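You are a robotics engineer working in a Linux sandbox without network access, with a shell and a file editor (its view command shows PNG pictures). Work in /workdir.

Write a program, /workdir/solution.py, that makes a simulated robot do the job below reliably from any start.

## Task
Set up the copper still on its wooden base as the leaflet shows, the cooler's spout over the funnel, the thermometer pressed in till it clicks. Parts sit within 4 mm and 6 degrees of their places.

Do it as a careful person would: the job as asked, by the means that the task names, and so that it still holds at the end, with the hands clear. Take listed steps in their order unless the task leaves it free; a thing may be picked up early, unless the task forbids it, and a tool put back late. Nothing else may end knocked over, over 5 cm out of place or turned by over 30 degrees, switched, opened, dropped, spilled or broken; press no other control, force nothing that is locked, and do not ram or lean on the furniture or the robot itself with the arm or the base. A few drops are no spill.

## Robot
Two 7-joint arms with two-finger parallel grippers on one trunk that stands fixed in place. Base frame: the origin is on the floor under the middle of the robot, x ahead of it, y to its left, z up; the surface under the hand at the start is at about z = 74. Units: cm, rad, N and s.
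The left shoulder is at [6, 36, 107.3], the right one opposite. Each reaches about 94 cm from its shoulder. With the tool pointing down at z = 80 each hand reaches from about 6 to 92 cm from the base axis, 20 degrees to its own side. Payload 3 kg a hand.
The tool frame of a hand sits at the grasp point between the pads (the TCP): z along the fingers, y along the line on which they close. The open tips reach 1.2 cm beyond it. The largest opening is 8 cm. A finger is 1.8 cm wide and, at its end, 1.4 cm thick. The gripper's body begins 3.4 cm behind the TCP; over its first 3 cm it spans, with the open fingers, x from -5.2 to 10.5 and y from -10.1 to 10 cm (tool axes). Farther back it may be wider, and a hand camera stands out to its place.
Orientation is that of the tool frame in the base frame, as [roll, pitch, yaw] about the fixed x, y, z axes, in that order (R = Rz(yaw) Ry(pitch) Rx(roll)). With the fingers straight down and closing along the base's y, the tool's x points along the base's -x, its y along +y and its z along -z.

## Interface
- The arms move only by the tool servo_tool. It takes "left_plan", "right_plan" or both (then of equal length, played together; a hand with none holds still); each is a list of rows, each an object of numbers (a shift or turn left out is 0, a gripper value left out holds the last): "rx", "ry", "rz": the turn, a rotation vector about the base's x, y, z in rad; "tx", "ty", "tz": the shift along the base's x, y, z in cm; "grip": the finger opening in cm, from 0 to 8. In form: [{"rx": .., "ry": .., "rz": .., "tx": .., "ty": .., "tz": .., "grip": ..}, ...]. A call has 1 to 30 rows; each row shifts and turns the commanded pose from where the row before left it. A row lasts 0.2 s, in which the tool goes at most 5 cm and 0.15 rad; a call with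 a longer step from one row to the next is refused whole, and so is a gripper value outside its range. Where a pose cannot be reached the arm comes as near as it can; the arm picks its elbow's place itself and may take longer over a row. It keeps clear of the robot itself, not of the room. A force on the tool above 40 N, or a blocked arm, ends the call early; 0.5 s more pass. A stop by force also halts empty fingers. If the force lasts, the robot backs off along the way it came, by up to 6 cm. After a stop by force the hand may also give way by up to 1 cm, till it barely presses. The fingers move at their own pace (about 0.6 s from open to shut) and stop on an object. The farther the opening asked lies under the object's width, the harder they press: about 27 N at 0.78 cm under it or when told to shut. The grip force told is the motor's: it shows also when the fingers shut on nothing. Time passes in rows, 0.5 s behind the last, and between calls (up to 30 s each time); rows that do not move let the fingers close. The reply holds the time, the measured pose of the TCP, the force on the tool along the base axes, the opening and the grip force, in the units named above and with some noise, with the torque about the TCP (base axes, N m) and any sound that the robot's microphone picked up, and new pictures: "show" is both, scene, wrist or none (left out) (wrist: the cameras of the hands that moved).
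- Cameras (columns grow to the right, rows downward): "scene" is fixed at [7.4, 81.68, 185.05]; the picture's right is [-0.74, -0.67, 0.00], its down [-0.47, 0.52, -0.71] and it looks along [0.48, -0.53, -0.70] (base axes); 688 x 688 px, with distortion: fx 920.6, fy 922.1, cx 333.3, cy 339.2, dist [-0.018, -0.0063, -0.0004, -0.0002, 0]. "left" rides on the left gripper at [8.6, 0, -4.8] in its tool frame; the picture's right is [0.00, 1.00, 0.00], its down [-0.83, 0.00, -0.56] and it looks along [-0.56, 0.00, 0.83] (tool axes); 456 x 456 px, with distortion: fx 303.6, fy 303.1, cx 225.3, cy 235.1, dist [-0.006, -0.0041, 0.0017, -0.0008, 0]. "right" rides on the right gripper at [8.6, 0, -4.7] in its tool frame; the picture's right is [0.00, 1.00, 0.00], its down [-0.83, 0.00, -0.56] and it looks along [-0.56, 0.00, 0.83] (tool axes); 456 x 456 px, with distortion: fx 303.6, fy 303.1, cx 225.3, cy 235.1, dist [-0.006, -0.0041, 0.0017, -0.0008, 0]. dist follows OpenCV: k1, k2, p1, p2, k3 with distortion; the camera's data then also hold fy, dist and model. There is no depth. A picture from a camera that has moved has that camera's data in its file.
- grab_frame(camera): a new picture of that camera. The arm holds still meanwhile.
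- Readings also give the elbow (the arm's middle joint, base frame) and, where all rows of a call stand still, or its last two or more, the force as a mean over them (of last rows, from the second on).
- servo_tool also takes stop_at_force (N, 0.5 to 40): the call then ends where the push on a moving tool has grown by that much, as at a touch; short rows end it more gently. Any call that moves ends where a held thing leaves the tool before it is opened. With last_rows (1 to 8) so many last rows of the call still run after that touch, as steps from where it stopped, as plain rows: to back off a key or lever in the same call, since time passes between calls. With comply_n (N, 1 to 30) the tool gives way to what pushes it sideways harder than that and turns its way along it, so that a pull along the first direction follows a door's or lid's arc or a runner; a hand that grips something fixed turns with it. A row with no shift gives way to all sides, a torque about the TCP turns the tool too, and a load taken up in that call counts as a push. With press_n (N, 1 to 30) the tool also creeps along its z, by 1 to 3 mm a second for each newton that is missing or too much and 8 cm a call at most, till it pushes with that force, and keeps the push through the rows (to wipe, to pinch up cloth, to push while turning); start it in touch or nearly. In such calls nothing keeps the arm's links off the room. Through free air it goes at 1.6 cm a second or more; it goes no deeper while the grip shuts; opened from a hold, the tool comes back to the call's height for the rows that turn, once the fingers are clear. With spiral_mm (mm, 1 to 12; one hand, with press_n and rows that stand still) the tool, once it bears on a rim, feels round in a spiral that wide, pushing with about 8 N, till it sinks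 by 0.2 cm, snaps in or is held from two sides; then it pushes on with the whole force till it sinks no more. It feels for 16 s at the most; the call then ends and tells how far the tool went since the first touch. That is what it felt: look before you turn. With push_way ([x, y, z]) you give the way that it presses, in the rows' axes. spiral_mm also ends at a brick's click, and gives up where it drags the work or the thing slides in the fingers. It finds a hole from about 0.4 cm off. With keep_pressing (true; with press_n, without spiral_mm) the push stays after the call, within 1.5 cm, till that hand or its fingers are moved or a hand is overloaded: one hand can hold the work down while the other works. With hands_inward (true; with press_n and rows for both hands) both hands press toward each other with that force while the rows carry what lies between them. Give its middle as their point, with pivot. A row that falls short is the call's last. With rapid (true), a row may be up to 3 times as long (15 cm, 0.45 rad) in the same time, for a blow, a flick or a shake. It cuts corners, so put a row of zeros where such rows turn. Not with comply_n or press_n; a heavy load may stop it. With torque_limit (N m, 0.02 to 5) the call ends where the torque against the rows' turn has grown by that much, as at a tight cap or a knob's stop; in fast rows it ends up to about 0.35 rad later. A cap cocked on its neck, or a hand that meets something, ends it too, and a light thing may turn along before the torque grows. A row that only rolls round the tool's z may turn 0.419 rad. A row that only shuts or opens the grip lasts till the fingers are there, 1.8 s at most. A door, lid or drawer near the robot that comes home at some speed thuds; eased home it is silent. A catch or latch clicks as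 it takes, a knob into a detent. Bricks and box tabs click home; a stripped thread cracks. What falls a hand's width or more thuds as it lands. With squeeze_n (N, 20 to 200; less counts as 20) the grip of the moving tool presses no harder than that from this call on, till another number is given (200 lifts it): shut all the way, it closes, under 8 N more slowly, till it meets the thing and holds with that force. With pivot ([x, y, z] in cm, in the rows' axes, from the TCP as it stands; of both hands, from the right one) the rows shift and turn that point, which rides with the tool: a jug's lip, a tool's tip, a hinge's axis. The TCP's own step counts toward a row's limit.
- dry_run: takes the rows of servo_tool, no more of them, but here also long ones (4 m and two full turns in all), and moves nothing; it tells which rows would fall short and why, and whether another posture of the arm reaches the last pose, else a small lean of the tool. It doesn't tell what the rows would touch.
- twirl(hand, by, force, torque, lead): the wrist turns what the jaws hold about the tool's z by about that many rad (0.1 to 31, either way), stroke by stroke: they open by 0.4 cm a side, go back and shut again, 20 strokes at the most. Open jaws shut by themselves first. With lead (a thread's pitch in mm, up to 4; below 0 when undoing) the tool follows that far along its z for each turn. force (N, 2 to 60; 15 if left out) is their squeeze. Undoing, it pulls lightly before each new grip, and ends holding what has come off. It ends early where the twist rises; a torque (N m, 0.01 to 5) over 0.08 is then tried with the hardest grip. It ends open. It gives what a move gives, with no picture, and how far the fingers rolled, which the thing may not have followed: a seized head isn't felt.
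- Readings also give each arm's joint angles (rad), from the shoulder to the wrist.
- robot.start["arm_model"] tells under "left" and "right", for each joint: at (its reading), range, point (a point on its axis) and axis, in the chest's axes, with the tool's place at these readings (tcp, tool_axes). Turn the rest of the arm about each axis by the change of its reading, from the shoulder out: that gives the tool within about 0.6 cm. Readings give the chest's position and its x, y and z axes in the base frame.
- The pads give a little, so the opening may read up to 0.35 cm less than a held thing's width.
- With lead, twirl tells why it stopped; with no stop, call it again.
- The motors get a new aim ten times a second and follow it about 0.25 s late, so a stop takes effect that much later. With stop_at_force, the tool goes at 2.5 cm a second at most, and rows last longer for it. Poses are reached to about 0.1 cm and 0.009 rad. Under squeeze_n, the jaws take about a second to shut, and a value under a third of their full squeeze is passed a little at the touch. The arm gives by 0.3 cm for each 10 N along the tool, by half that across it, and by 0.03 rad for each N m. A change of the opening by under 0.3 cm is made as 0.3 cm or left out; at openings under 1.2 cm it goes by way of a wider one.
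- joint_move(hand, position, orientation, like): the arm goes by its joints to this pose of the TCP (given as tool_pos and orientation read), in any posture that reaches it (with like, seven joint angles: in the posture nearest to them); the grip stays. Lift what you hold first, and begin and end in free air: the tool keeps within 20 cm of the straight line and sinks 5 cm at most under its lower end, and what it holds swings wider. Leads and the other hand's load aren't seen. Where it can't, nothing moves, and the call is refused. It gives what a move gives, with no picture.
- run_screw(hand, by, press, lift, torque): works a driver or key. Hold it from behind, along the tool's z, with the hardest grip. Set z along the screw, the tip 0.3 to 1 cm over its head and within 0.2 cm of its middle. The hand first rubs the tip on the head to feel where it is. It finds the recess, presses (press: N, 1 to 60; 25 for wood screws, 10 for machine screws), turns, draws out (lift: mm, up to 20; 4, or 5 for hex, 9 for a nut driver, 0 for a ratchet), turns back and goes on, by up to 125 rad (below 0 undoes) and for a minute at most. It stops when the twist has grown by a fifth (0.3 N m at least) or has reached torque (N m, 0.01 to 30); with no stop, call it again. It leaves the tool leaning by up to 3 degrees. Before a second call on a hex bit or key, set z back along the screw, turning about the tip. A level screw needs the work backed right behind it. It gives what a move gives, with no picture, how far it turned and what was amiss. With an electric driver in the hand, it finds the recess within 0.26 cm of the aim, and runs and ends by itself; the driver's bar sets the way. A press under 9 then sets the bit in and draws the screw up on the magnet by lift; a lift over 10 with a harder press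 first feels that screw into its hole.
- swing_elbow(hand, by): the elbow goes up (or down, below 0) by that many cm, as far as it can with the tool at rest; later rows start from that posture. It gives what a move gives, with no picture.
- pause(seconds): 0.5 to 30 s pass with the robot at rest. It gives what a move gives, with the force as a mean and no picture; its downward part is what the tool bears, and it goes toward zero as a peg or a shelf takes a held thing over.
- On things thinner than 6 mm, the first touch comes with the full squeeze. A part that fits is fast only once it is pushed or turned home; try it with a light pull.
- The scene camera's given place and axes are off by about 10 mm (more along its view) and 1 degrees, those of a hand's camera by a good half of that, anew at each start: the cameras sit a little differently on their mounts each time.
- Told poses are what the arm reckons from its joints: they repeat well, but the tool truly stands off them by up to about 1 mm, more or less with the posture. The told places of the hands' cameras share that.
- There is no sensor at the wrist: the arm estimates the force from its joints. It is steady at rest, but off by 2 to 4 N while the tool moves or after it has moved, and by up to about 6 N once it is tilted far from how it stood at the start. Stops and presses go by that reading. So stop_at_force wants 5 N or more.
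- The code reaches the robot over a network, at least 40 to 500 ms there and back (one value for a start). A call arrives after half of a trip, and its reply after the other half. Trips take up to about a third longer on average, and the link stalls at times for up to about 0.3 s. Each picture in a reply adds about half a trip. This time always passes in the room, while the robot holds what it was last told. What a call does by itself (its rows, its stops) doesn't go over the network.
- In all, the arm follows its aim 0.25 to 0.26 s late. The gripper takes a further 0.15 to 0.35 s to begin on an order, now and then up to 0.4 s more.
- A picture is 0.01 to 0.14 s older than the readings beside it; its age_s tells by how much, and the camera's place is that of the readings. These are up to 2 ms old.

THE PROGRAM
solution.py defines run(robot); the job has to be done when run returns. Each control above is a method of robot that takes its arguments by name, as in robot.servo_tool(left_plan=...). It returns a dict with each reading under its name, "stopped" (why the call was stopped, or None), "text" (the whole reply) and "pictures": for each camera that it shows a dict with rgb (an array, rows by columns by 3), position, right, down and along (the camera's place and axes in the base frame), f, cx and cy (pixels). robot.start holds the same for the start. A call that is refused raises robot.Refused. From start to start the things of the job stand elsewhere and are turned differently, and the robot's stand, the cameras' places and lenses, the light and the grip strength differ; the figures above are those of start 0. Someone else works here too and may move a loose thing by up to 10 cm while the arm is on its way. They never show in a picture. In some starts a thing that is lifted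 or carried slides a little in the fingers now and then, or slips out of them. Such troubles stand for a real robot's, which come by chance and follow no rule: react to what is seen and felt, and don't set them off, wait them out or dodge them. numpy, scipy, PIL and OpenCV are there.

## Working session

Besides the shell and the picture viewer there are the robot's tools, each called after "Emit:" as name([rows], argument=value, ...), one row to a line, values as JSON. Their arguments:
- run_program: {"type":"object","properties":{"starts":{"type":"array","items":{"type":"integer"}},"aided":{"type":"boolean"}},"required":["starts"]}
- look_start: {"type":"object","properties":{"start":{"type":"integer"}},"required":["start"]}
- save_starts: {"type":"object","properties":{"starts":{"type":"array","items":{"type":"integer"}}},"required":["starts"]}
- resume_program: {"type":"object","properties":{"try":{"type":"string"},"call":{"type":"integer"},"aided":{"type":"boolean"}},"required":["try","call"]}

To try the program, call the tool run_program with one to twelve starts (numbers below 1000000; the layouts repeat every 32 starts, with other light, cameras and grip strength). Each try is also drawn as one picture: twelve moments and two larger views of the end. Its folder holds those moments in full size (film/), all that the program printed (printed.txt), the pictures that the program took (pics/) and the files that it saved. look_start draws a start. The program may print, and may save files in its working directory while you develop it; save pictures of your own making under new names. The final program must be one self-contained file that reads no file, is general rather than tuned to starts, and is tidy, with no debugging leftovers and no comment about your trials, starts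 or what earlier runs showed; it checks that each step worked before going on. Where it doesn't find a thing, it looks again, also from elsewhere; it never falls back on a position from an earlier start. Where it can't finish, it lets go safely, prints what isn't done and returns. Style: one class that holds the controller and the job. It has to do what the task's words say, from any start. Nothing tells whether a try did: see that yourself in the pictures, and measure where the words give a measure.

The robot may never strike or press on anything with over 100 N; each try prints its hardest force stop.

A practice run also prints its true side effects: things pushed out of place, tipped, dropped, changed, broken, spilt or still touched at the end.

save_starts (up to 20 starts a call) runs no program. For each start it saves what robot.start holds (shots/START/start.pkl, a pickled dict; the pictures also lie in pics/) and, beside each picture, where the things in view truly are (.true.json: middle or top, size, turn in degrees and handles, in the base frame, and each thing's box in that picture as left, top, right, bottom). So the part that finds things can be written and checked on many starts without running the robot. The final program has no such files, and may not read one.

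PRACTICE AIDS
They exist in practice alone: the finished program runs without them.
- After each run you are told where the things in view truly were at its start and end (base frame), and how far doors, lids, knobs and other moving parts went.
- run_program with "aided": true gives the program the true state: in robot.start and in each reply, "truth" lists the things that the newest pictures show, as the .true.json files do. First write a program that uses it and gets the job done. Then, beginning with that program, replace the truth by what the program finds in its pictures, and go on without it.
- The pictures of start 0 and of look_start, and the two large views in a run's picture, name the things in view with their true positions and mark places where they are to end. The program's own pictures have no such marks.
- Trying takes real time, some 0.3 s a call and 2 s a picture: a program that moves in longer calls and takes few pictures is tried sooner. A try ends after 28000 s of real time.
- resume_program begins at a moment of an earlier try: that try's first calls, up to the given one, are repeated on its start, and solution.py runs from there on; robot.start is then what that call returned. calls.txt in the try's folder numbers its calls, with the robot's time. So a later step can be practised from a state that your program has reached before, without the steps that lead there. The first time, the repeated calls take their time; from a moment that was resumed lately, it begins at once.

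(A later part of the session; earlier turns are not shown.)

```bash
cd /workdir/dev && ls && wc -l src/* && cat src/10_head.py src/20_models.py src/25_job.py
```

```text
a.txt
b.txt
ba.py
base.py
build.sh
cams.pkl
cols.pkl
colstat.py
devwrap.py
fitall.py
geo.py
he.pkl
lib0.py
lsheet.py
m_left0.png
m_left1.png
m_right0.png
m_right1.png
m_scene0.png
m_scene1.png
mont.py
o.png
o1.png
o14.png
o15.png
o2.png
o25.png
o28.png
o3.png
o9.png
params.json
r1.py
r2.py
refine.py
replay.py
shapefit.py
shapes0.py
sheet.py
show.py
src
still.py
t_plan.py
t_search.py
t_search2.py
x_full.py
x_meas.py
x_survey.py
zoom.py
   63 src/10_head.py
  125 src/20_models.py
  108 src/25_job.py
  107 src/30_pictures.py
  357 src/40_class.py
   81 src/50_survey.py
  201 src/60_work.py
    3 src/90_run.py
 1045 total
"""Set up the copper still on its wooden base, in the order of the leaflet.

Every thing has a small 3-D model. The hand cameras find it by colour, then fit the model's outline
to the edges in the pictures; the same fit calibrates the cameras. Units: cm, rad, N.
"""
from types import SimpleNamespace as Record

import cv2
import numpy as np
from scipy.optimize import least_squares
from scipy.spatial import cKDTree
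from scipy.spatial.transform import Rotation


# ---------------------------------------------------------------- poses (4 x 4 matrices)

def pose(shift=(0, 0, 0), turn=(0, 0, 0)):
    T = np.eye(4)
    T[:3, :3] = cv2.Rodrigues(np.array(turn, float))[0]
    T[:3, 3] = shift
    return T


def spin(angle):
    return pose(turn=(0, 0, angle))


def inverse(T):
    out = np.eye(4)
    out[:3, :3] = T[:3, :3].T
    out[:3, 3] = -T[:3, :3].T @ T[:3, 3]
    return out


def apply(T, points):
    return np.asarray(points, float) @ T[:3, :3].T + T[:3, 3]


def raised(T, height):
    return pose((0, 0, height)) @ T


def difference(start, end):
    """The shift and the turn, about the base axes, that lead from one pose to another."""
    return end[:3, 3] - start[:3, 3], Rotation.from_matrix(end[:3, :3] @ start[:3, :3].T).as_rotvec()


def heading(T):
    return np.arctan2(T[1, 0], T[0, 0])


def lean(T):
    return np.arccos(np.clip(T[2, 2], -1, 1))


def wrap(angle, period=2 * np.pi):
    return (angle + period / 2) % period - period / 2


def unit(v):
    return v / (np.linalg.norm(v, axis=-1, keepdims=True) + 1e-12)


# ---------------------------------------------------------------- models of the things

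def skin(rings, paints, crease=0.6):
    """Faces and edges of a surface through rings of points; one paint letter for each band."""
    count, sides = rings.shape[:2]
    paints = np.array(list(paints.ljust(count - 1, paints[-1])))
    onward = np.roll(rings, -1, axis=1)
    a, b, c, d = rings[:-1], onward[:-1], onward[1:], rings[1:]
    normal = unit(np.cross(c - a, d - b))
    beside = np.roll(normal, 1, axis=1)
    closed = np.allclose(rings[0], rings[-1])
    below = np.concatenate([normal[-1:] if closed else normal[:1], normal])
    above = np.concatenate([normal, normal[-1:]])
    sharp = (below * above).sum(-1) < np.cos(crease)
    sharp[1:-1] |= (paints[1:] != paints[:-1])[:, None]
    last = count - closed

    def flat(*arrays):
        return np.concatenate([array.reshape(-1, *array.shape[2:]) for array in arrays])

    return dict(faces=flat(np.stack([a, b, c], 2), np.stack([a, c, d], 2)), normals=flat(normal, normal),
                paints=np.tile(np.repeat(paints, sides), 2),
                start=flat(rings[:last], a), end=flat(onward[:last], d),
                side1=flat(below[:last], beside), side2=flat(above[:last], normal),
                sharp=flat(sharp[:last], (beside * normal).sum(-1) < 0.2))


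def circle(sides):
    """A polygon whose mean radius is 1."""
    angle = np.arange(sides) * 2 * np.pi / sides
    return np.array([np.cos(angle), np.sin(angle)]) * (1 + 3.3 / sides ** 2)


def lathe(profile, paints, at=(0, 0, 0)):
    """A body of revolution; its (radius, height) profile runs up the outside."""
    radius, height = np.array(profile, float).T
    cos, sin = circle(int(np.clip(8 * round(radius.max() + 1.7), 16, 48)))
    rings = np.stack([np.outer(radius, cos), np.outer(radius, sin), np.outer(height, np.ones_like(cos))], -1)
    return skin(rings + at, paints)


def tube(path, radius, paint, across, sides=12):
    path = np.array(path, float)
    steps = unit(np.diff(path, axis=0))
    along = unit(np.r_[steps[:1], steps[1:] + steps[:-1], steps[-1:]])
    u = unit(np.cross(across, along))
    cos, sin = radius * circle(sides)[..., None]
    return skin(path[:, None] + u[:, None] * cos + np.cross(along, u)[:, None] * sin, paint, crease=2)


def box(low, high, paint, T=np.eye(4)):
    (x0, y0, z0), (x1, y1, z1) = low, high
    corners = np.array([[x0, y0], [x1, y0], [x1, y1], [x0, y1]])
    middle = np.tile(corners.mean(0), (4, 1))
    levels = (middle, z0), (corners, z0), (corners, z1), (middle, z1)
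    return skin(apply(T, [np.c_[xy, np.full(4, z)] for xy, z in levels]), paint)


def solid(*pieces):
    """Joins pieces into one shape, with evenly spread points on its surface."""
    shape = Record(**{key: np.concatenate([piece[key] for piece in pieces]) for key in pieces[0]})
    a, b, c = shape.faces.transpose(1, 0, 2)
    area = np.linalg.norm(np.cross(b - a, c - a), axis=1) / 2
    random = np.random.default_rng(0)
    count = int(max(600, 5 * area.sum()))
    face = random.choice(len(area), count, p=area / area.sum())
    shape.spots = (shape.faces[face] * random.dirichlet((1, 1, 1), count)[..., None]).sum(1)
    shape.spot_normals, shape.spot_paints = shape.normals[face], shape.paints[face]
    shape.faces, shape.normals = shape.faces[area > 1e-6], shape.normals[area > 1e-6]
    shape.middle = (shape.spots.min(0) + shape.spots.max(0)) / 2
    shape.radius = np.linalg.norm(shape.spots - shape.middle, axis=1).max()
    return shape


def helix(radius, pitch, top, angles):
    return np.c_[radius * np.cos(angles), radius * np.sin(angles), top + pitch * (angles - angles[-1]) / (2 * np.pi)]


# Paints: b brass, c copper, d dark wood, g green, k black, o light wood, s steel, t teal, u blue, w white.
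SHAPES = dict(
    base=solid(
        box((-15, -9.48, 0), (15, 9.48, 1.85), "d"),
        lathe([(4.24, 2), (4.24, 2.5), (2.48, 2.5), (2.48, 2)], "b", at=(-7.5, 3, 0)),
        lathe([(2.9, 2), (2.9, 2.54), (2.6, 2.54), (2.48, 2.3), (2.48, 2)], "b", at=(7.5, -5.5, 0)),
        lathe([(2.8, 2), (2.8, 2.42), (0.96, 3.17), (0.96, 9.13), (4.58, 9.13), (4.58, 10.5), (4.22, 10.5),
               (4.05, 10.15), (4.05, 9.5), (0, 9.5)], "k", at=(7.5, 3, 0))),
    burner=solid(lathe([(0, 0), (2.4, 0), (2.4, 2.1), (0.7, 2.78), (0.7, 3.3), (0.39, 3.3), (0.39, 3.87),
                        (0, 3.87)], "bbbbbw")),
    stove=solid(
        lathe([(4.32, 0), (4.66, 0), (4.66, 1.2), (4.32, 1.2), (4.32, 0)], "k"),
        lathe([(4.32, 4.6), (4.66, 4.6), (4.66, 6.2), (4.32, 6.2), (4.32, 4.6)], "k"),
        *(box((4.35, -0.48, 1.1), (4.63, 0.48, 4.7), "k", spin(k * np.pi / 3)) for k in range(6))),
    pot=solid(lathe([(0, 0), (3.9, 0), (4.2, 0.3), (4.2, 0.8), (5.0, 1.35), (5.47, 2.4), (5.6, 3.6), (5.22, 4.9), (4.22, 6.1), (2.48, 7.2),
                     (2.48, 9.8), (2.33, 9.8), (2.33, 6), (0, 6)], "c")),
    sieve=solid(lathe([(0, 0), (1.9, 0), (2.1, 0.3), (2.1, 4.1), (2.48, 4.1), (2.48, 4.38), (1.97, 4.38), (0.6, 4.5),
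                       (0.6, 6.65), (0.38, 6.85), (0, 6.85)], "ssssssgs")),
    dome=solid(lathe([(0, 0), (2.88, 0), (2.88, 1.5), (3.43, 2.1), (3.75, 2.9), (3.75, 3.7), (3.3, 4.7), (2.15, 5.7),
                      (1.15, 6.44), (1.15, 8.6), (0.83, 8.6), (0.64, 8.38), (0.64, 6), (0, 6)], "ccccccccbbbc")),
    flask=solid(lathe([(0, 0), (2.4, 0), (2.4, 1.47), (1.1, 3.42), (1.1, 4.65), (0.75, 4.65), (0.75, 3), (0, 3)],
                      "t")),
    funnel=solid(lathe([(0, 0), (0.4, 0), (0.5, 1), (1.9, 1.9), (1.93, 2.75), (1.93, 2.85), (1.68, 2.85), (1.68, 2.0),
                        (0, 1)], "ssssuus")),
    cooler=solid(
        lathe([(0, 0), (4, 0), (4, 8.48), (3.75, 8.48), (3.75, 0.3), (0, 0.3)], "c"),
        tube([(0, -3.9, 0.77), (0, -7.9, 0.69), (0, -8.5, 0.32)], 0.37, "b", across=(1, 0, 0))),
    coil=solid(
        tube(helix(3.22, 1.08, 6.22, np.linspace(-32, 0.3, 100)), 0.36, "c", across=(0, 0, 1), sides=8),
        tube([(3.08, 0.95, 6.22), (1.2, 2.05, 6.58), (0.25, 0.38, 7.15), (0, 0, 7.95), (0, 0, 8.7)], 0.36, "c",
             across=(1, -0.1, 0), sides=8),
        lathe([(3.54, 0), (3.54, 0.25), (2.75, 0.25), (2.75, 0), (3.54, 0)], "c"),
        lathe([(0.36, 8.5), (1.14, 9.05), (1.14, 11.2), (0.83, 11.2), (0.63, 10.95), (0.63, 9.4), (0, 9.4)],
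              "cbbbbc")),
    pipe=solid(
        lathe([(0, 3.6), (0.38, 3.6), (0.55, 3.95), (0.55, 5.0), (1.04, 5.0), (1.04, 5.6), (0.79, 5.6), (0.79, 9.2), (0.49, 9.2),
               (0.31, 8.92), (0.31, 7), (0, 7)], "bbbbbbc", at=(-7.5, 0, 0)),
        lathe([(0, 0), (0.38, 0), (0.55, 0.35), (0.55, 1.4), (1.04, 1.4), (1.04, 2.0), (0, 2.0)], "b", at=(7.5, 0, 0)),
        tube([(-6.84, 0, 6.46), (-3.48, 0, 8.38), (1.53, 0, 7.8), (6.99, 0, 4.84), (7.5, 0, 3.77), (7.5, 0, 1.9)],
             0.57, "c", across=(0, 1, 0))),
    thermometer=solid(lathe([(0, 0), (0.25, 0), (0.25, 2.1), (0.64, 2.1), (0.64, 3.05), (1.69, 3.05), (1.69, 4.25),
                             (1.49, 4.44), (0, 4.44)], "ssbbsssw")),
    holder=solid(box((-9.8, -3.2, 0), (-5.5, 3.2, 6.58), "o"), box((-5.5, -3.2, 0), (9.8, 3.2, 2.96), "o")),
    block=solid(box((-5, -2.5, 0), (5, 2.5, 3), "o")),
)


# Mean and spread of (log red/green, log blue/green, log brightness) against the table top.
COLOURS = dict(
    b=((0.25, -0.63, -0.55), (0.09, 0.20, 0.55)), c=((0.52, -0.48, -0.75), (0.14, 0.22, 0.70)),
    d=((0.24, -0.24, -0.65), (0.05, 0.07, 0.45)), g=((-0.16, -0.31, -0.80), (0.06, 0.10, 0.50)),
    k=((0.00, 0.00, -1.25), (0.07, 0.09, 0.38)), o=((0.20, -0.34, -0.40), (0.05, 0.09, 0.45)),
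    s=((0.00, -0.04, -0.30), (0.06, 0.10, 0.45)), t=((-0.27, -0.04, -0.05), (0.11, 0.07, 0.50)),
    u=((0.00, 0.27, -0.55), (0.07, 0.13, 0.50)), w=((-0.02, 0.01, 0.30), (0.05, 0.06, 0.30)),
)

# What stands in what at the start.
RACKS = dict(holder=dict(pipe=pose((0, 0, 1.6))),
             block=dict(funnel=pose((2.7, 0, 1.9)), thermometer=pose((-2.7, 0, 0.88))))


def step(hand, on, seat, depth, grip, width, folds=0, wall=0.0):
    """One step of the leaflet: the part sits at `seat` in the frame of the part `on`, `depth` below where it
    first touches. It is held at the height `grip`, where it is `width` thick: across its axis, or by its wall
    at the radius `wall`. It fits in `folds` turns about its axis (0: in any)."""
    return Record(hand=hand, on=on, seat=seat, depth=depth, grip=grip, width=width, folds=folds, wall=wall)


STEPS = dict(
    burner=step("left", "base", (-7.5, 3, 2.0), 0.6, 2.3, 4.72),
    stove=step("left", "base", (-7.5, 3, 2.0), 0.6, 5.6, 0.42, folds=6, wall=4.49),
    pot=step("left", "stove", (0, 0, 5.2), 1.0, 8.9, 4.9),
    sieve=step("left", "pot", (0, 0, 5.7), 4.1, 6.1, 1.1),
    dome=step("left", "pot", (0, 0, 8.9), 1.2, 7.9, 2.28),
    flask=step("left", "base", (7.5, -5.5, 2.0), 0.6, 4.6, 2.13),
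    funnel=step("right", "flask", (0, 0, 3.55), 1.15, 2.85, 3.72),
    cooler=step("right", "base", (7.5, 3, 9.5), 1.0, 7.8, 0.38, folds=1, wall=3.87),
    coil=step("right", "cooler", (0, 0, 0.4), 8.1, 10.3, 2.24),
    pipe=step("right", "dome", (7.5, 0, 3.6), 1.4, 8.09, 1.1, folds=1),
    thermometer=step("left", "pipe", (-7.5, 0, 7.1), 2.1, 4.0, 3.31),
)
SUPPORTS = {name: [part.on] + ["coil"] * (name == "pipe") for name, part in STEPS.items()}
LOOSE = "pot", "cooler", "stove", "holder", "block", "dome", "coil", "burner", "sieve", "flask"
KEYED = {"base": 1, "holder": 1, "block": 1, "pipe": 1, "cooler": 1, "stove": 6, "coil": 1}


# ---------------------------------------------------------------- the robot

DOWN = np.diag([-1.0, 1, -1, 1])
SHOULDERS = dict(left=np.array([6, 36, 107.3]), right=np.array([6, -36, 107.3]))
OTHER = dict(left="right", right="left")
UPPER_ARM, FOREARM, WRIST_OFFSET, WRIST_TO_TCP = 32.66, 39.28, 8.8, 20.7
FULL_STRETCH = 71.6
GAPE = 1.6
TABLE_HEIGHT = 74.0
WORK_AREA = (48, 104), (-48, 58)

FINGER = solid(box((-1.05, -0.05, -1.1), (1.05, 1.6, 1.35), "k"), box((-1.3, 0.6, -4), (1.3, 2.7, -0.3), "w"))
PALM = solid(box((-2.8, -10.3, -11), (2.8, 10.3, -3.4), "w"), box((-5.3, -5.3, -30), (5.3, 5.3, -11), "w"))

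# Balls (x, y, z, radius) that cover the hand and, from its pad outward, a finger.
HAND_BALLS = np.array(
    [(x, y, -4.8, 1.35) for x in (-0.9, 0.9) for y in np.linspace(-8.8, 8.8, 13)]
    + [(0, y, -8, 2.9) for y in np.linspace(-7.4, 7.4, 7)]
    + [(-3.7, y, z, 1.6) for y in (-0.8, 0.8) for z in (-5, -7)]
    + [(9, 0, -5.6, 2.3), (6, 0, -8.2, 1.3), (0, 0, -14, 5.2), (0, 0, -20, 5.5), (0, 0, -26, 6)])
FINGER_BALLS = np.array([(-0.35, 0.7, 0.5, 0.72), (0.35, 0.7, 0.5, 0.72), (-0.35, 0.8, -0.6, 0.8),
                         (0.35, 0.8, -0.6, 0.8), (0, 1.3, -2.2, 1.3)])


def finger_balls(opening):
    one = FINGER_BALLS + [0, opening / 2, 0, 0]
    return np.r_[one, one * [1, -1, 1, 1]]


def tool_pose(point, yaw=0.0, tilt=0.0):
    """Fingers down, leaning by `tilt` so that they point away along the direction `yaw`."""
    return pose(point, (0, 0, yaw)) @ pose(turn=(0, -tilt, 0)) @ DOWN


def posture(hand, tools):
    """For tool poses: the distance from shoulder to wrist, the wrist's roll, and how far it is bent back."""
    z = tools[..., :3, 2]
    flange = tools[..., :3, 3] - WRIST_TO_TCP * z - SHOULDERS[hand]
    outward = unit(flange * [1, 1, 0])
    forward = unit(outward - (outward * z).sum(-1, keepdims=True) * z)
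    across = flange - (flange * z).sum(-1, keepdims=True) * z
    far = np.linalg.norm(flange, axis=-1, keepdims=True) > 70
    wrist = flange - WRIST_OFFSET * np.where(far, unit(across), forward)
    stretch = np.linalg.norm(wrist, axis=-1)
    roll = np.arctan2((forward * tools[..., :3, 1]).sum(-1), -(forward * tools[..., :3, 0]).sum(-1))
    opening = np.clip((FOREARM ** 2 + stretch ** 2 - UPPER_ARM ** 2) / (2 * FOREARM * stretch), -1, 1)
    slope = np.arccos(opening) - np.arcsin(wrist[..., 2] / stretch) + 0.21
    return stretch, roll, slope - np.arctan2(-z[..., 2], (z * outward).sum(-1))




def grips_for(name):
    """Tool poses in a part's frame, by kind of grip and by turn about its axis, and how awkward each kind is."""
    part = STEPS[name]
    if name == "pipe":
        kinds = [(roll, pitch, side) for roll in np.arange(-0.7, 0.71, 0.1) for pitch in np.arange(0, 0.61, 0.1)
                 for side in (0, np.pi)]
        tube_frame = pose((-1, 0, part.grip), (0, 0.115, 0))
        grips = [[tube_frame @ pose(turn=(roll, 0, 0)) @ tool_pose((0, 0, 0), side, pitch)] for roll, pitch, side in kinds]
        return np.array(grips), np.array([2 * roll ** 2 + 2 * pitch ** 2 for roll, pitch, _ in kinds])
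    kinds = [(tilt, side) for tilt in np.arange(0, 1.0, 0.08) for side in {part.wall, -part.wall}]
    grips = [[spin(turn) @ tool_pose((0, side, part.grip), 0, tilt) for turn in np.arange(36) * np.pi / 18]
             for tilt, side in kinds]
    return np.array(grips), np.array([3 * tilt ** 2 for tilt, _ in kinds])


class GiveUp(Exception):
    """The job can't be finished."""
```

```bash
cd /workdir/dev && cat src/30_pictures.py src/40_class.py
```

```text
# ---------------------------------------------------------------- pictures

DIRECTIONS = 8


def make_view(picture):
    """An undistorted picture with its colour gradients and the camera's told pose."""
    lens = np.array([[picture["f"], 0, picture["cx"]], [0, picture.get("fy", picture["f"]), picture["cy"]], [0, 0, 1]])
    distortion = np.array(picture.get("dist", np.zeros(5)), float)
    rgb = cv2.undistort(np.ascontiguousarray(picture["rgb"]), lens, distortion)
    told = pose(picture["position"])
    told[:3, :3] = Rotation.from_matrix(np.array([picture[k] for k in ("right", "down", "along")]).T).as_matrix()
    lab = cv2.cvtColor(rgb.astype(np.float32) / 255, cv2.COLOR_RGB2Lab) * np.float32([1, 1.3, 1.3])
    lab = cv2.GaussianBlur(lab, (0, 0), 0.7)
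    gx, gy = cv2.Scharr(lab, -1, 1, 0, scale=1 / 32), cv2.Scharr(lab, -1, 0, 1, scale=1 / 32)
    return Record(rgb=rgb, told=told, focal=np.diag(lens)[:2], centre=lens[:2, 2], size=np.array(rgb.shape[1::-1]),
                  gx=gx, gy=gy)


def project(view, points):
    return points[..., :2] / np.maximum(points[..., 2:], 0.1) * view.focal + view.centre


def inside(view, pixels):
    return ((pixels > 4) & (pixels < view.size - 5)).all(-1)


def sample(image, pixels):
    """The image at a 2-D array of pixels."""
    chunks = [pixels[k:k + 30000].astype(np.float32) for k in range(0, len(pixels), 30000)]
    return np.concatenate([cv2.remap(image, chunk, None, cv2.INTER_LINEAR) for chunk in chunks])


def unhidden(points, bodies):
    """Which points no body hides; the points and the (shape, pose) pairs are in the camera's frame."""
    clear = np.ones(len(points), bool)
    if not len(points):
        return clear
    rays = points[:, :2] / points[:, 2:]
    for shape, T in bodies:
        middle = apply(T, shape.middle)
        nearest = np.clip(points @ middle / (points ** 2).sum(1), 0, 1)[:, None] * points
        behind = np.flatnonzero(clear & (np.linalg.norm(nearest - middle, axis=1) < shape.radius + 0.3))
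        if not len(behind):
            continue
        facing = ((inverse(T)[:3, 3] - shape.faces[:, 0]) * shape.normals).sum(1) > 1e-3
        faces = apply(T, shape.faces[facing])
        flat = faces[..., :2] / np.maximum(faces[..., 2:], 1e-3)
        faces = faces[(flat.max(1) > rays[behind].min(0)).all(1) & (flat.min(1) < rays[behind].max(0)).all(1)]
        dual = np.cross(faces[:, [1, 2, 0]], faces[:, [2, 0, 1]])
        dual /= (dual[:, 0] * faces[:, 0]).sum(1)[:, None, None] + 1e-12
        u, v, w = np.einsum("fki,pi->kfp", dual.astype(np.float32), points[behind].astype(np.float32), optimize=True)
        clear[behind] = ~((u > 0) & (v > 0) & (w > 0) & (u + v + w > 1 + 0.15 / points[behind, 2])).any(0)
    return clear


def contour(view, shape, T, spacing):
    """Evenly spaced points on the silhouette and creases of a shape that is posed in the camera's frame, and the
    normals of these lines in the picture."""
    to_eye = inverse(T)[:3, 3] - shape.start
    front1, front2 = (to_eye * shape.side1).sum(1) > 0, (to_eye * shape.side2).sum(1) > 0
    drawn = np.flatnonzero((front1 != front2) | (shape.sharp & front1))
    a, b = apply(T, shape.start[drawn]), apply(T, shape.end[drawn])
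    stroke = project(view, b) - project(view, a)
    length = np.linalg.norm(stroke, axis=1) * (np.minimum(a[:, 2], b[:, 2]) > 1.5)
    total = np.cumsum(length)
    marks = np.arange(spacing / 2, length.sum() - 1e-6, spacing)
    edge = np.searchsorted(total, marks)
    points = b[edge] + ((total[edge] - marks) / length[edge])[:, None] * (a - b)[edge]
    return points, unit(stroke[edge])[:, ::-1] * [1, -1]


def outline(view, shape, T, others=(), spacing=4.0):
    """The part of the contour that shows in the picture; its points are in the shape's frame."""
    points, normals = contour(view, shape, T, spacing)
    keep = np.flatnonzero(inside(view, project(view, points)))
    keep = keep[unhidden(points[keep], [*others, (shape, T)])]
    return Record(points=apply(inverse(T), points[keep]), pixels=project(view, points[keep]), normals=normals[keep])


def edge_merit(gx, gy, normals):
    """How strong a colour gradient is along the normals, and how much (0 to 1) it looks like an edge across them."""
    nx, ny = normals[..., :1], normals[..., 1:]
    across = np.linalg.norm(gx * nx + gy * ny, axis=-1)
    merit = np.maximum(across - 1.5 * np.linalg.norm(gx * ny - gy * nx, axis=-1) - 0.4, 0)
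    return across, merit / (merit + 2)


def edge_strength(view, pixels, normals, smear=(0,)):
    normals = normals.astype(np.float32)
    gx, gy = (np.mean([sample(g, pixels + shift * normals[..., ::-1] * [1, -1]) for shift in smear], axis=0)
              for g in (view.gx, view.gy))
    return edge_merit(gx, gy, normals)


def match(view, line, reach):
    """For each point of an outline: the offset along its normal to the likeliest edge, and that edge's merit."""
    offsets = np.arange(-reach - 0.5, reach + 0.51, 0.5)
    normals = line.normals[:, None]
    strength, merit = edge_strength(view, line.pixels[:, None] + offsets[:, None] * normals, normals, (-1.2, 0, 1.2))
    before, here, after = strength[:, :-2], strength[:, 1:-1], strength[:, 2:]
    merit = merit[:, 1:-1] * (here >= before) * (here > after)
    best = np.arange(len(merit)), (merit * np.exp(-(offsets[1:-1] / reach) ** 2)).argmax(1)
    fraction = (before[best] - after[best]) / np.minimum(before[best] - 2 * here[best] + after[best], -1e-6)
    return offsets[1:-1][best[1]] + 0.25 * np.clip(fraction, -1, 1), merit[best]


def paint_maps(view, white):
    """How much (0 to 1) each pixel looks like each paint, given the table's colour in this picture."""
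    colour = np.log(cv2.GaussianBlur(view.rgb.astype(np.float32), (0, 0), 0.8) + 4) - white
    tone = np.dstack([colour[..., 0] - colour[..., 1], colour[..., 2] - colour[..., 1], colour.mean(-1)])
    return {paint: np.float32((1 + (((tone - mean) / spread) ** 2).sum(-1) / 8) ** -3)
            for paint, (mean, spread) in COLOURS.items()}


def edge_maps(view):
    """For each direction: how much an edge that runs across it passes near a pixel, less the clutter there."""
    maps = []
    for angle in np.arange(DIRECTIONS) * np.pi / DIRECTIONS:
        merit = edge_merit(view.gx, view.gy, np.float32([np.cos(angle), np.sin(angle)]))[1]
        maps.append(cv2.GaussianBlur(cv2.dilate(merit, np.ones((5, 5))), (0, 0), 1.0))
    return maps - np.mean(maps, axis=0)


def probes(view, shape, T):
    """Points of a shape, posed in the camera's frame, and for each the cue (edge direction or paint) due there."""
    points, normals = contour(view, shape, T, spacing=2.5 + 0.6 * shape.radius)
    direction = np.round(np.arctan2(normals[:, 1], normals[:, 0]) * DIRECTIONS / np.pi).astype(int) % DIRECTIONS
    spots = apply(T, shape.spots[:80])
    facing = (shape.spot_normals[:80] @ T[:3, :3].T * unit(spots)).sum(1) < -0.3
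    paint = DIRECTIONS + np.searchsorted(list(COLOURS), shape.spot_paints[:80][facing])
    return np.r_[points, spots[facing]], np.r_[direction, paint]


class StillBuilder:
    """The controller and the job."""

    def __init__(self, robot):
        self.robot = robot
        self.now = dict(robot.start)
        self.camera = {hand: inverse(self.tool(hand)) @ make_view(robot.start["pictures"][hand]).told
                       for hand in OTHER}
        self.mount = {hand: np.eye(4) for hand in OTHER}
        self.table = TABLE_HEIGHT
        self.at = {}
        self.leaflet = np.zeros((1, 3))
        self.held = None
        self.done = []

    # ------------------------------------------------------------ moving

    def tool(self, hand):
        T = pose(self.now[hand + "_tool_pos"])
        T[:3, :3] = Rotation.from_euler("xyz", self.now[hand + "_orientation"]).as_matrix()
        return T

    def opening(self, hand):
        return self.now[hand + "_gripper_width"]

    def servo(self, hand, rows, **options):
        """Plays the rows; tells whether all of them ran."""
        reply = self.robot.servo_tool(**{hand + "_plan": rows}, **options)
        self.now.update(reply)
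        if self.held:
            self.at[self.held.name] = self.tool(self.held.hand) @ self.held.grip
        return not reply["stopped"] and "out of reach" not in reply["text"]

    def move(self, hand, *goals, stride=4.0, grip=None, **options):
        """Goes through the goals in straight lines; tells whether the hand got there."""
        rows = []
        for start, goal in zip((self.tool(hand), *goals), goals):
            shift, turn = difference(start, goal)
            count = int(np.ceil(max(np.linalg.norm(shift) / stride, np.linalg.norm(turn) / 0.14, 0.01)))
            row = dict(zip(("tx", "ty", "tz", "rx", "ry", "rz"), map(float, np.r_[shift, turn] / count)))
            rows += [row] * count + [{}]
        if grip is not None:
            rows[0] = dict(rows[0], grip=float(grip))
        while rows and self.servo(hand, rows[:30], **options):
            rows = rows[30:]
        return not rows and self.near(hand, goals[-1])

    def near(self, hand, goal):
        shift, turn = difference(self.tool(hand), goal)
        return np.linalg.norm(shift) < 0.5 and np.linalg.norm(turn) < 0.05

    def set_grip(self, hand, opening, **options):
        self.servo(hand, [{"grip": float(opening)}], **options)

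    def reachable(self, hand, T, limit=FULL_STRETCH - 0.6):
        """The pose, drawn toward the shoulder as far as the arm's length asks for."""
        inward = pose(-0.3 * unit((T[:3, 3] - SHOULDERS[hand]) * [1, 1, 0]))
        for _ in range(100):
            if posture(hand, T)[0] < limit:
                break
            T = inward @ T
        return T

    def obstacles(self, but=()):
        points = [apply(T, SHAPES[name].spots) for name, T in self.at.items() if name not in but]
        return cKDTree(np.concatenate([self.leaflet, *points]))

    @staticmethod
    def clearance(tools, balls, obstacles):
        """For each tool pose, the least distance (up to 3 cm) between its balls and the obstacles."""
        centres = np.einsum("nij,bj->nbi", tools[:, :3, :3], balls[:, :3]) + tools[:, None, :3, 3]
        gaps = np.empty(centres.shape[:2])
        for radius in set(balls[:, 3]):
            alike = balls[:, 3] == radius
            gaps[:, alike] = obstacles.query(centres[:, alike], distance_upper_bound=radius + 3)[0] - radius
        return np.minimum(gaps, centres[..., 2] - balls[:, 3] - TABLE_HEIGHT).min(1).clip(max=3)

    def travel(self, hand, goal, grip=None):
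        """Goes up, across and down to the goal, no higher than the hand and its load need to pass everything."""
        start = self.tool(hand)
        balls = np.r_[HAND_BALLS, finger_balls(self.opening(hand)), finger_balls(grip or self.opening(hand))]
        load = self.held if self.held and self.held.hand == hand else None
        if load:
            spots = apply(load.grip, SHAPES[load.name].spots[:300])
            balls = np.r_[balls, np.c_[spots, np.full(len(spots), 0.2)]]
        obstacles = self.obstacles(but=[load.name] if load else [])
        for level in min(start[2, 3], goal[2, 3]) + np.arange(0, 40, 1.5):
            corners = [self.reachable(hand, raised(T, level - T[2, 3])) if level > T[2, 3] else T
                       for T in (start, goal)]
            shift, turn = difference(*corners)
            if np.linalg.norm(turn) > 2:
                corners.insert(1, self.reachable(hand, tool_pose(corners[0][:3, 3] + shift / 2, tilt=0.3)))
            way = np.array([pose(a[:3, 3] + share * shift, share * turn) @ pose(-a[:3, 3]) @ a
                            for a, b in zip(corners, corners[1:]) for shift, turn in [difference(a, b)]
                            for share in np.linspace(0, 1, 30)])
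            if self.clearance(way, balls, obstacles).min() > 1.6:
                break
        goals = [T for T in corners if T is not start and T is not goal] + [goal]
        return self.move(hand, *goals, stride=3.0 if load else 4.5, grip=grip)

    def park(self, hand):
        side = np.sign(SHOULDERS[hand][1])
        rest = tool_pose((48, 42 * side, self.table + 30))
        if not self.near(hand, rest):
            self.travel(hand, rest, grip=8)

    def viewpoint(self, hand, point, distance, yaw, tilt):
        """The tool pose whose camera looks at the point from that distance."""
        T = tool_pose((0, 0, 0), yaw, tilt)
        return self.reachable(hand, pose(point - apply(T @ self.camera[hand], (0, 0, distance))) @ T)

    # ------------------------------------------------------------ seeing

    def look(self, hand):
        view = make_view(self.robot.grab_frame(camera=hand)["pictures"][hand])
        view.hand, view.paints, view.edges = hand, None, None
        view.tool = view.told @ inverse(self.camera[hand])
        view.robot = [(PALM, self.tool(OTHER[hand]))]
        for each, tool in ((hand, view.tool), (OTHER[hand], self.tool(OTHER[hand]))):
            view.robot += [(FINGER, tool @ spin(turn) @ pose((0, self.opening(each) / 2, 0))) for turn in (0, np.pi)]
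        view.slack = np.eye(4)
        return view

    def from_camera(self, view):
        """What takes the base frame into the view's camera frame."""
        return inverse(view.told @ self.mount[view.hand] @ view.slack)

    def screens(self, view, but=()):
        """The bodies that may hide something in this view, in the camera's frame."""
        into = self.from_camera(view)
        things = [(SHAPES[name], T) for name, T in self.at.items() if name not in but]
        return [(shape, into @ T) for shape, T in view.robot + things]

    def trace(self, view, name, spacing=4.0):
        return outline(view, SHAPES[name], self.from_camera(view) @ self.at[name], self.screens(view, [name]), spacing)

    def paints(self, view):
        if view.paints is None:
            top = np.stack(np.meshgrid(*(np.arange(low + 6, high - 4, 1.5) for low, high in WORK_AREA), self.table), -1)
            top = apply(self.from_camera(view), top.reshape(-1, 3))
            top = top[inside(view, project(view, top))]
            top = top[unhidden(top, self.screens(view))]
            image = np.log(view.rgb.astype(np.float32) + 4)
            colours = sample(image, project(view, top)[:, None])[:, 0] if len(top) > 20 else image.reshape(-1, 3)
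            grey = np.ptp(colours, axis=1) < max(0.22, np.percentile(np.ptp(colours, axis=1), 10))
            view.paints = paint_maps(view, np.median(colours[grey], axis=0))
        return view.paints

    def evidence(self, views, name):
        """How well the views bear out a thing's pose: its share of outline on edges, the match of its colours,
        and the length of outline in view (in samples)."""
        hits, colours = [], []
        shape = SHAPES[name]
        for view in views:
            line = self.trace(view, name)
            if len(line.pixels) < 8:
                continue
            offset, merit = match(view, line, 1.5)
            hits.append((np.abs(offset) < 1.2) & (merit > 0.15))
            T = self.from_camera(view) @ self.at[name]
            spots = apply(T, shape.spots[:500])
            facing = (shape.spot_normals[:500] @ T[:3, :3].T * unit(spots)).sum(1) < -0.25
            seen = np.flatnonzero(facing & inside(view, project(view, spots)))
            seen = seen[unhidden(spots[seen], self.screens(view))]
            for paint in set(shape.spot_paints[seen]):
                pixels = project(view, spots[seen[shape.spot_paints[seen] == paint]])
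                colours.append(sample(self.paints(view)[paint], pixels[:, None])[:, 0])
        if not colours:
            return Record(edges=0.0, colour=0.0, count=0)
        hits = np.concatenate(hits)
        return Record(edges=hits.mean(), colour=np.concatenate(colours).mean(), count=len(hits))

    def scan(self, views, names, frame, *axes):
        """Moves the things together, on a grid of shifts and turns in `frame`, to where their outlines fit best."""
        grid = np.stack(np.meshgrid(*axes), -1).reshape(-1, 6)
        moves = np.tile(np.eye(4), (len(grid), 1, 1))
        moves[:, :3, :3], moves[:, :3, 3] = Rotation.from_rotvec(grid[:, 3:]).as_matrix(), grid[:, :3]
        moves = frame @ moves @ inverse(frame)
        score = -1e-3 * np.abs(grid).sum(1)
        for view in views:
            into = self.from_camera(view) @ moves
            for name in names:
                line = self.trace(view, name, spacing=7)
                if len(line.points):
                    points = apply(self.at[name], line.points) @ into[:, :3, :3].transpose(0, 2, 1) + into[:, None, :3, 3]
                    score += edge_strength(view, project(view, points), line.normals[None])[1].sum(1)
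        for name in names:
            self.at[name] = moves[score.argmax()] @ self.at[name]

    def fit(self, views, freedom, reaches=(3, 2, 1.5), mount=0.0):
        """Robust least squares of outlines against edges. `freedom` gives for each thing a frame and how far
        (six standard deviations) it may shift and turn in it; `mount` lets the camera's mounting change, too."""
        names, hand = list(freedom), views[0].hand
        spread = np.array([freedom[name][1] for name in names] + [[0.03] * 3 + [0.001] * 3] * len(views)
                          + [np.multiply(mount, [1, 1, 1, 0.02, 0.02, 0.02])]).ravel() + 1e-5
        before, mounted = {name: self.at[name] for name in names}, self.mount[hand]
        total = np.zeros(len(spread))
        for view in views:
            view.slack = np.eye(4)
        for reach in reaches:
            slopes, offsets, merits = [np.zeros((0, len(spread)))], [[]], [[]]
            for j, view in enumerate(views):
                into = self.from_camera(view)
                for i, name in enumerate(names):
                    line = self.trace(view, name)
                    if len(line.points) < 5:
                        continue
                    points = apply(into @ self.at[name], line.points)
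                    pull = line.normals * view.focal / points[:, 2:]
                    pull = np.c_[pull, -(pull * points[:, :2]).sum(1) / points[:, 2]]
                    frame = into @ freedom[name][0]
                    own = pull @ frame[:3, :3]
                    slope = np.zeros((len(points), len(spread) // 6, 6))
                    slope[:, i] = np.c_[own, np.cross(apply(inverse(frame), points), own)]
                    slope[:, len(names) + j] = slope[:, -1] = -np.c_[pull, np.cross(points, pull)]
                    slopes.append(slope.reshape(len(points), -1))
                    offset, merit = match(view, line, reach)
                    offsets.append(offset)
                    merits.append(merit)
            slope, offset, merit = np.concatenate(slopes) * spread, np.concatenate(offsets), np.concatenate(merits)
            change = np.zeros(len(spread))
            for _ in range(6):
                weight = merit / (1 + ((offset - slope @ change) / (0.3 * reach)) ** 2)
                change = np.linalg.solve(slope.T * weight @ slope + np.eye(len(spread)),
                                         slope.T @ (weight * offset) - total / spread)
            total += change * spread
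            steps = [pose(x[:3], x[3:]) for x in total.reshape(-1, 6)]
            for name, moved in zip(names, steps):
                self.at[name] = freedom[name][0] @ moved @ inverse(freedom[name][0]) @ before[name]
            for view, moved in zip(views, steps[len(names):]):
                view.slack = moved
            self.mount[hand] = mounted @ steps[-1]

    def standing(self, name, shift=1.0, rise=0.0):
        """The freedom of a thing that stands upright."""
        return pose(self.at[name][:3, 3]), (shift, shift, rise, 0, 0, 0.2 * (name in KEYED))

    def snap_to(self, views, names, span, pitch=0.2, turn=0.0):
        """Finds things that stand together within `span` and `turn` of where they are thought to be."""
        shifts = np.arange(-span, span + 1e-6, pitch)
        turns = np.arange(-turn, turn + 1e-6, pitch / SHAPES[names[0]].radius) if turn else 0
        self.scan(views, names, pose(self.at[names[0]][:3, 3]), shifts, shifts, 0, 0, 0, turns)
        self.fit(views, {name: self.standing(name) for name in names})

    def find_turn(self, views, name):
        """Finds which way a round thing with a spout, posts or a winding is turned."""
        if name not in ("cooler", "stove", "coil"):
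            return
        start, scores = self.at[name], {}
        for turn in np.arange(0, 2 * np.pi / KEYED[name], 0.07):
            scores[turn] = 0
            for view in views:
                line = outline(view, SHAPES[name], self.from_camera(view) @ start @ spin(turn), spacing=2.5)
                if len(line.pixels):
                    scores[turn] += (edge_strength(view, line.pixels[None], line.normals[None])[1] - 0.2).sum()
        self.at[name] = start @ spin(max(scores, key=scores.get))
        self.fit(views, {name: self.standing(name)})

    def cues(self, view):
        """A stack of maps, one for each edge direction and each paint, blank where known things are; the last map
        tells where it isn't blank."""
        free = np.ones(view.rgb.shape[:2], np.uint8)
        free[2:-2, 2:-2] = 0
        for shape, T in self.screens(view):
            faces = apply(T, shape.faces[((inverse(T)[:3, 3] - shape.faces[:, 0]) * shape.normals).sum(1) > 0])
            for corners in project(view, faces[faces[..., 2].min(1) > 1]).round().astype(np.int32):
                cv2.fillConvexPoly(free, corners, 1)
        free = 1 - cv2.dilate(free, np.ones((5, 5)))
        if view.edges is None:
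            view.edges = edge_maps(view)
        return np.array([*view.edges, *self.paints(view).values(), np.ones_like(free)], np.float32) * free

    def candidates(self, views, members, yaws, count, pitch=0.6):
        """The places on the table where edges and colours suit a group of (name, relative pose) best."""
        grid = np.stack(np.meshgrid(*(np.arange(*ends, pitch) for ends in WORK_AREA), self.table), -1).reshape(-1, 3)
        cues, first = [self.cues(view) for view in views], SHAPES[members[0][0]]
        main = DIRECTIONS + np.argmax([(first.spot_paints == paint).sum() for paint in COLOURS])
        painted = np.zeros(len(grid), bool)
        for view, maps in zip(views, cues):
            pixels = project(view, apply(self.from_camera(view), grid + [0, 0, 2]))
            painted |= sample(cv2.blur(maps[main], (int(7 * first.radius),) * 2), pixels[:, None])[:, 0] > 0.06
        grid = grid[painted]
        tiles = np.floor(grid[:, 0] / 12) + 100 * np.floor(grid[:, 1] / 12)
        sums = np.zeros((4, len(yaws), len(grid)))
        for view, maps in zip(views, cues):
            into = self.from_camera(view)
            places = apply(into, grid)
            for tile in set(tiles[inside(view, project(view, places))]):
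                cells = np.flatnonzero(tiles == tile)
                shifts = np.float32(places[cells] - places[cells].mean(0))[:, None]
                for k, yaw in enumerate(yaws):
                    points, kinds = map(np.concatenate, zip(*(
                        probes(view, SHAPES[name], into @ pose(grid[cells].mean(0), (0, 0, yaw)) @ T)
                        for name, T in members)))
                    pixels = project(view, np.float32(points) + shifts).round().astype(int)
                    column, row = np.clip(pixels, 0, view.size - 1).transpose(2, 0, 1)
                    sorts = np.float32([kinds < DIRECTIONS, kinds >= DIRECTIONS])
                    sums[:, k, cells] += np.r_[sorts @ maps[kinds, row, column].T, sorts @ maps[-1, row, column].T]
        edges, colour = sums[:2] / (sums[2:] + 25)
        score, found = np.maximum(edges, 0) * (np.minimum(colour, 0.5) + 0.05), []
        while len(found) < count and score.max(initial=0) > 0.02:
            k, best = np.unravel_index(score.argmax(), score.shape)
            found.append(pose(grid[best], (0, 0, yaws[k])))
            score[np.ix_(np.abs(wrap(yaws - yaws[k])) < 0.5, np.linalg.norm(grid - grid[best], axis=1) < 2)] = 0
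        return found

    def search(self, views, name):
        """Looks for a thing, with what it holds, all over the table; tells whether it was found."""
        members = [(name, np.eye(4))] + [item for item in RACKS.get(name, {}).items() if item[0] not in self.done]
        names = [each for each, _ in members]
        for each in names:
            self.at.pop(each, None)
        swept = name in ("base", *RACKS)
        yaws = np.arange(-np.pi, np.pi, 1 / SHAPES[name].radius) if swept else np.zeros(1)
        best, places = 0, {}
        for T in self.candidates(views, members, yaws, count=3):
            self.at.update({each: T @ relative for each, relative in members})
            self.snap_to(views, names, span=0.8, turn=0.08 * swept)
            for each in names:
                self.find_turn(views, each)
            proof = [self.evidence(views, each) for each in names]
            score = np.mean([p.edges * min(p.colour, 0.4) / 0.4 * min(p.count / 40, 1) for p in proof])
            if score > best:
                best, places = score, {each: self.at[each] for each in names}
        for each in names:
            del self.at[each]
        self.score = best
        if best > 0.4:
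            self.at.update(places)
        return best > 0.4
```

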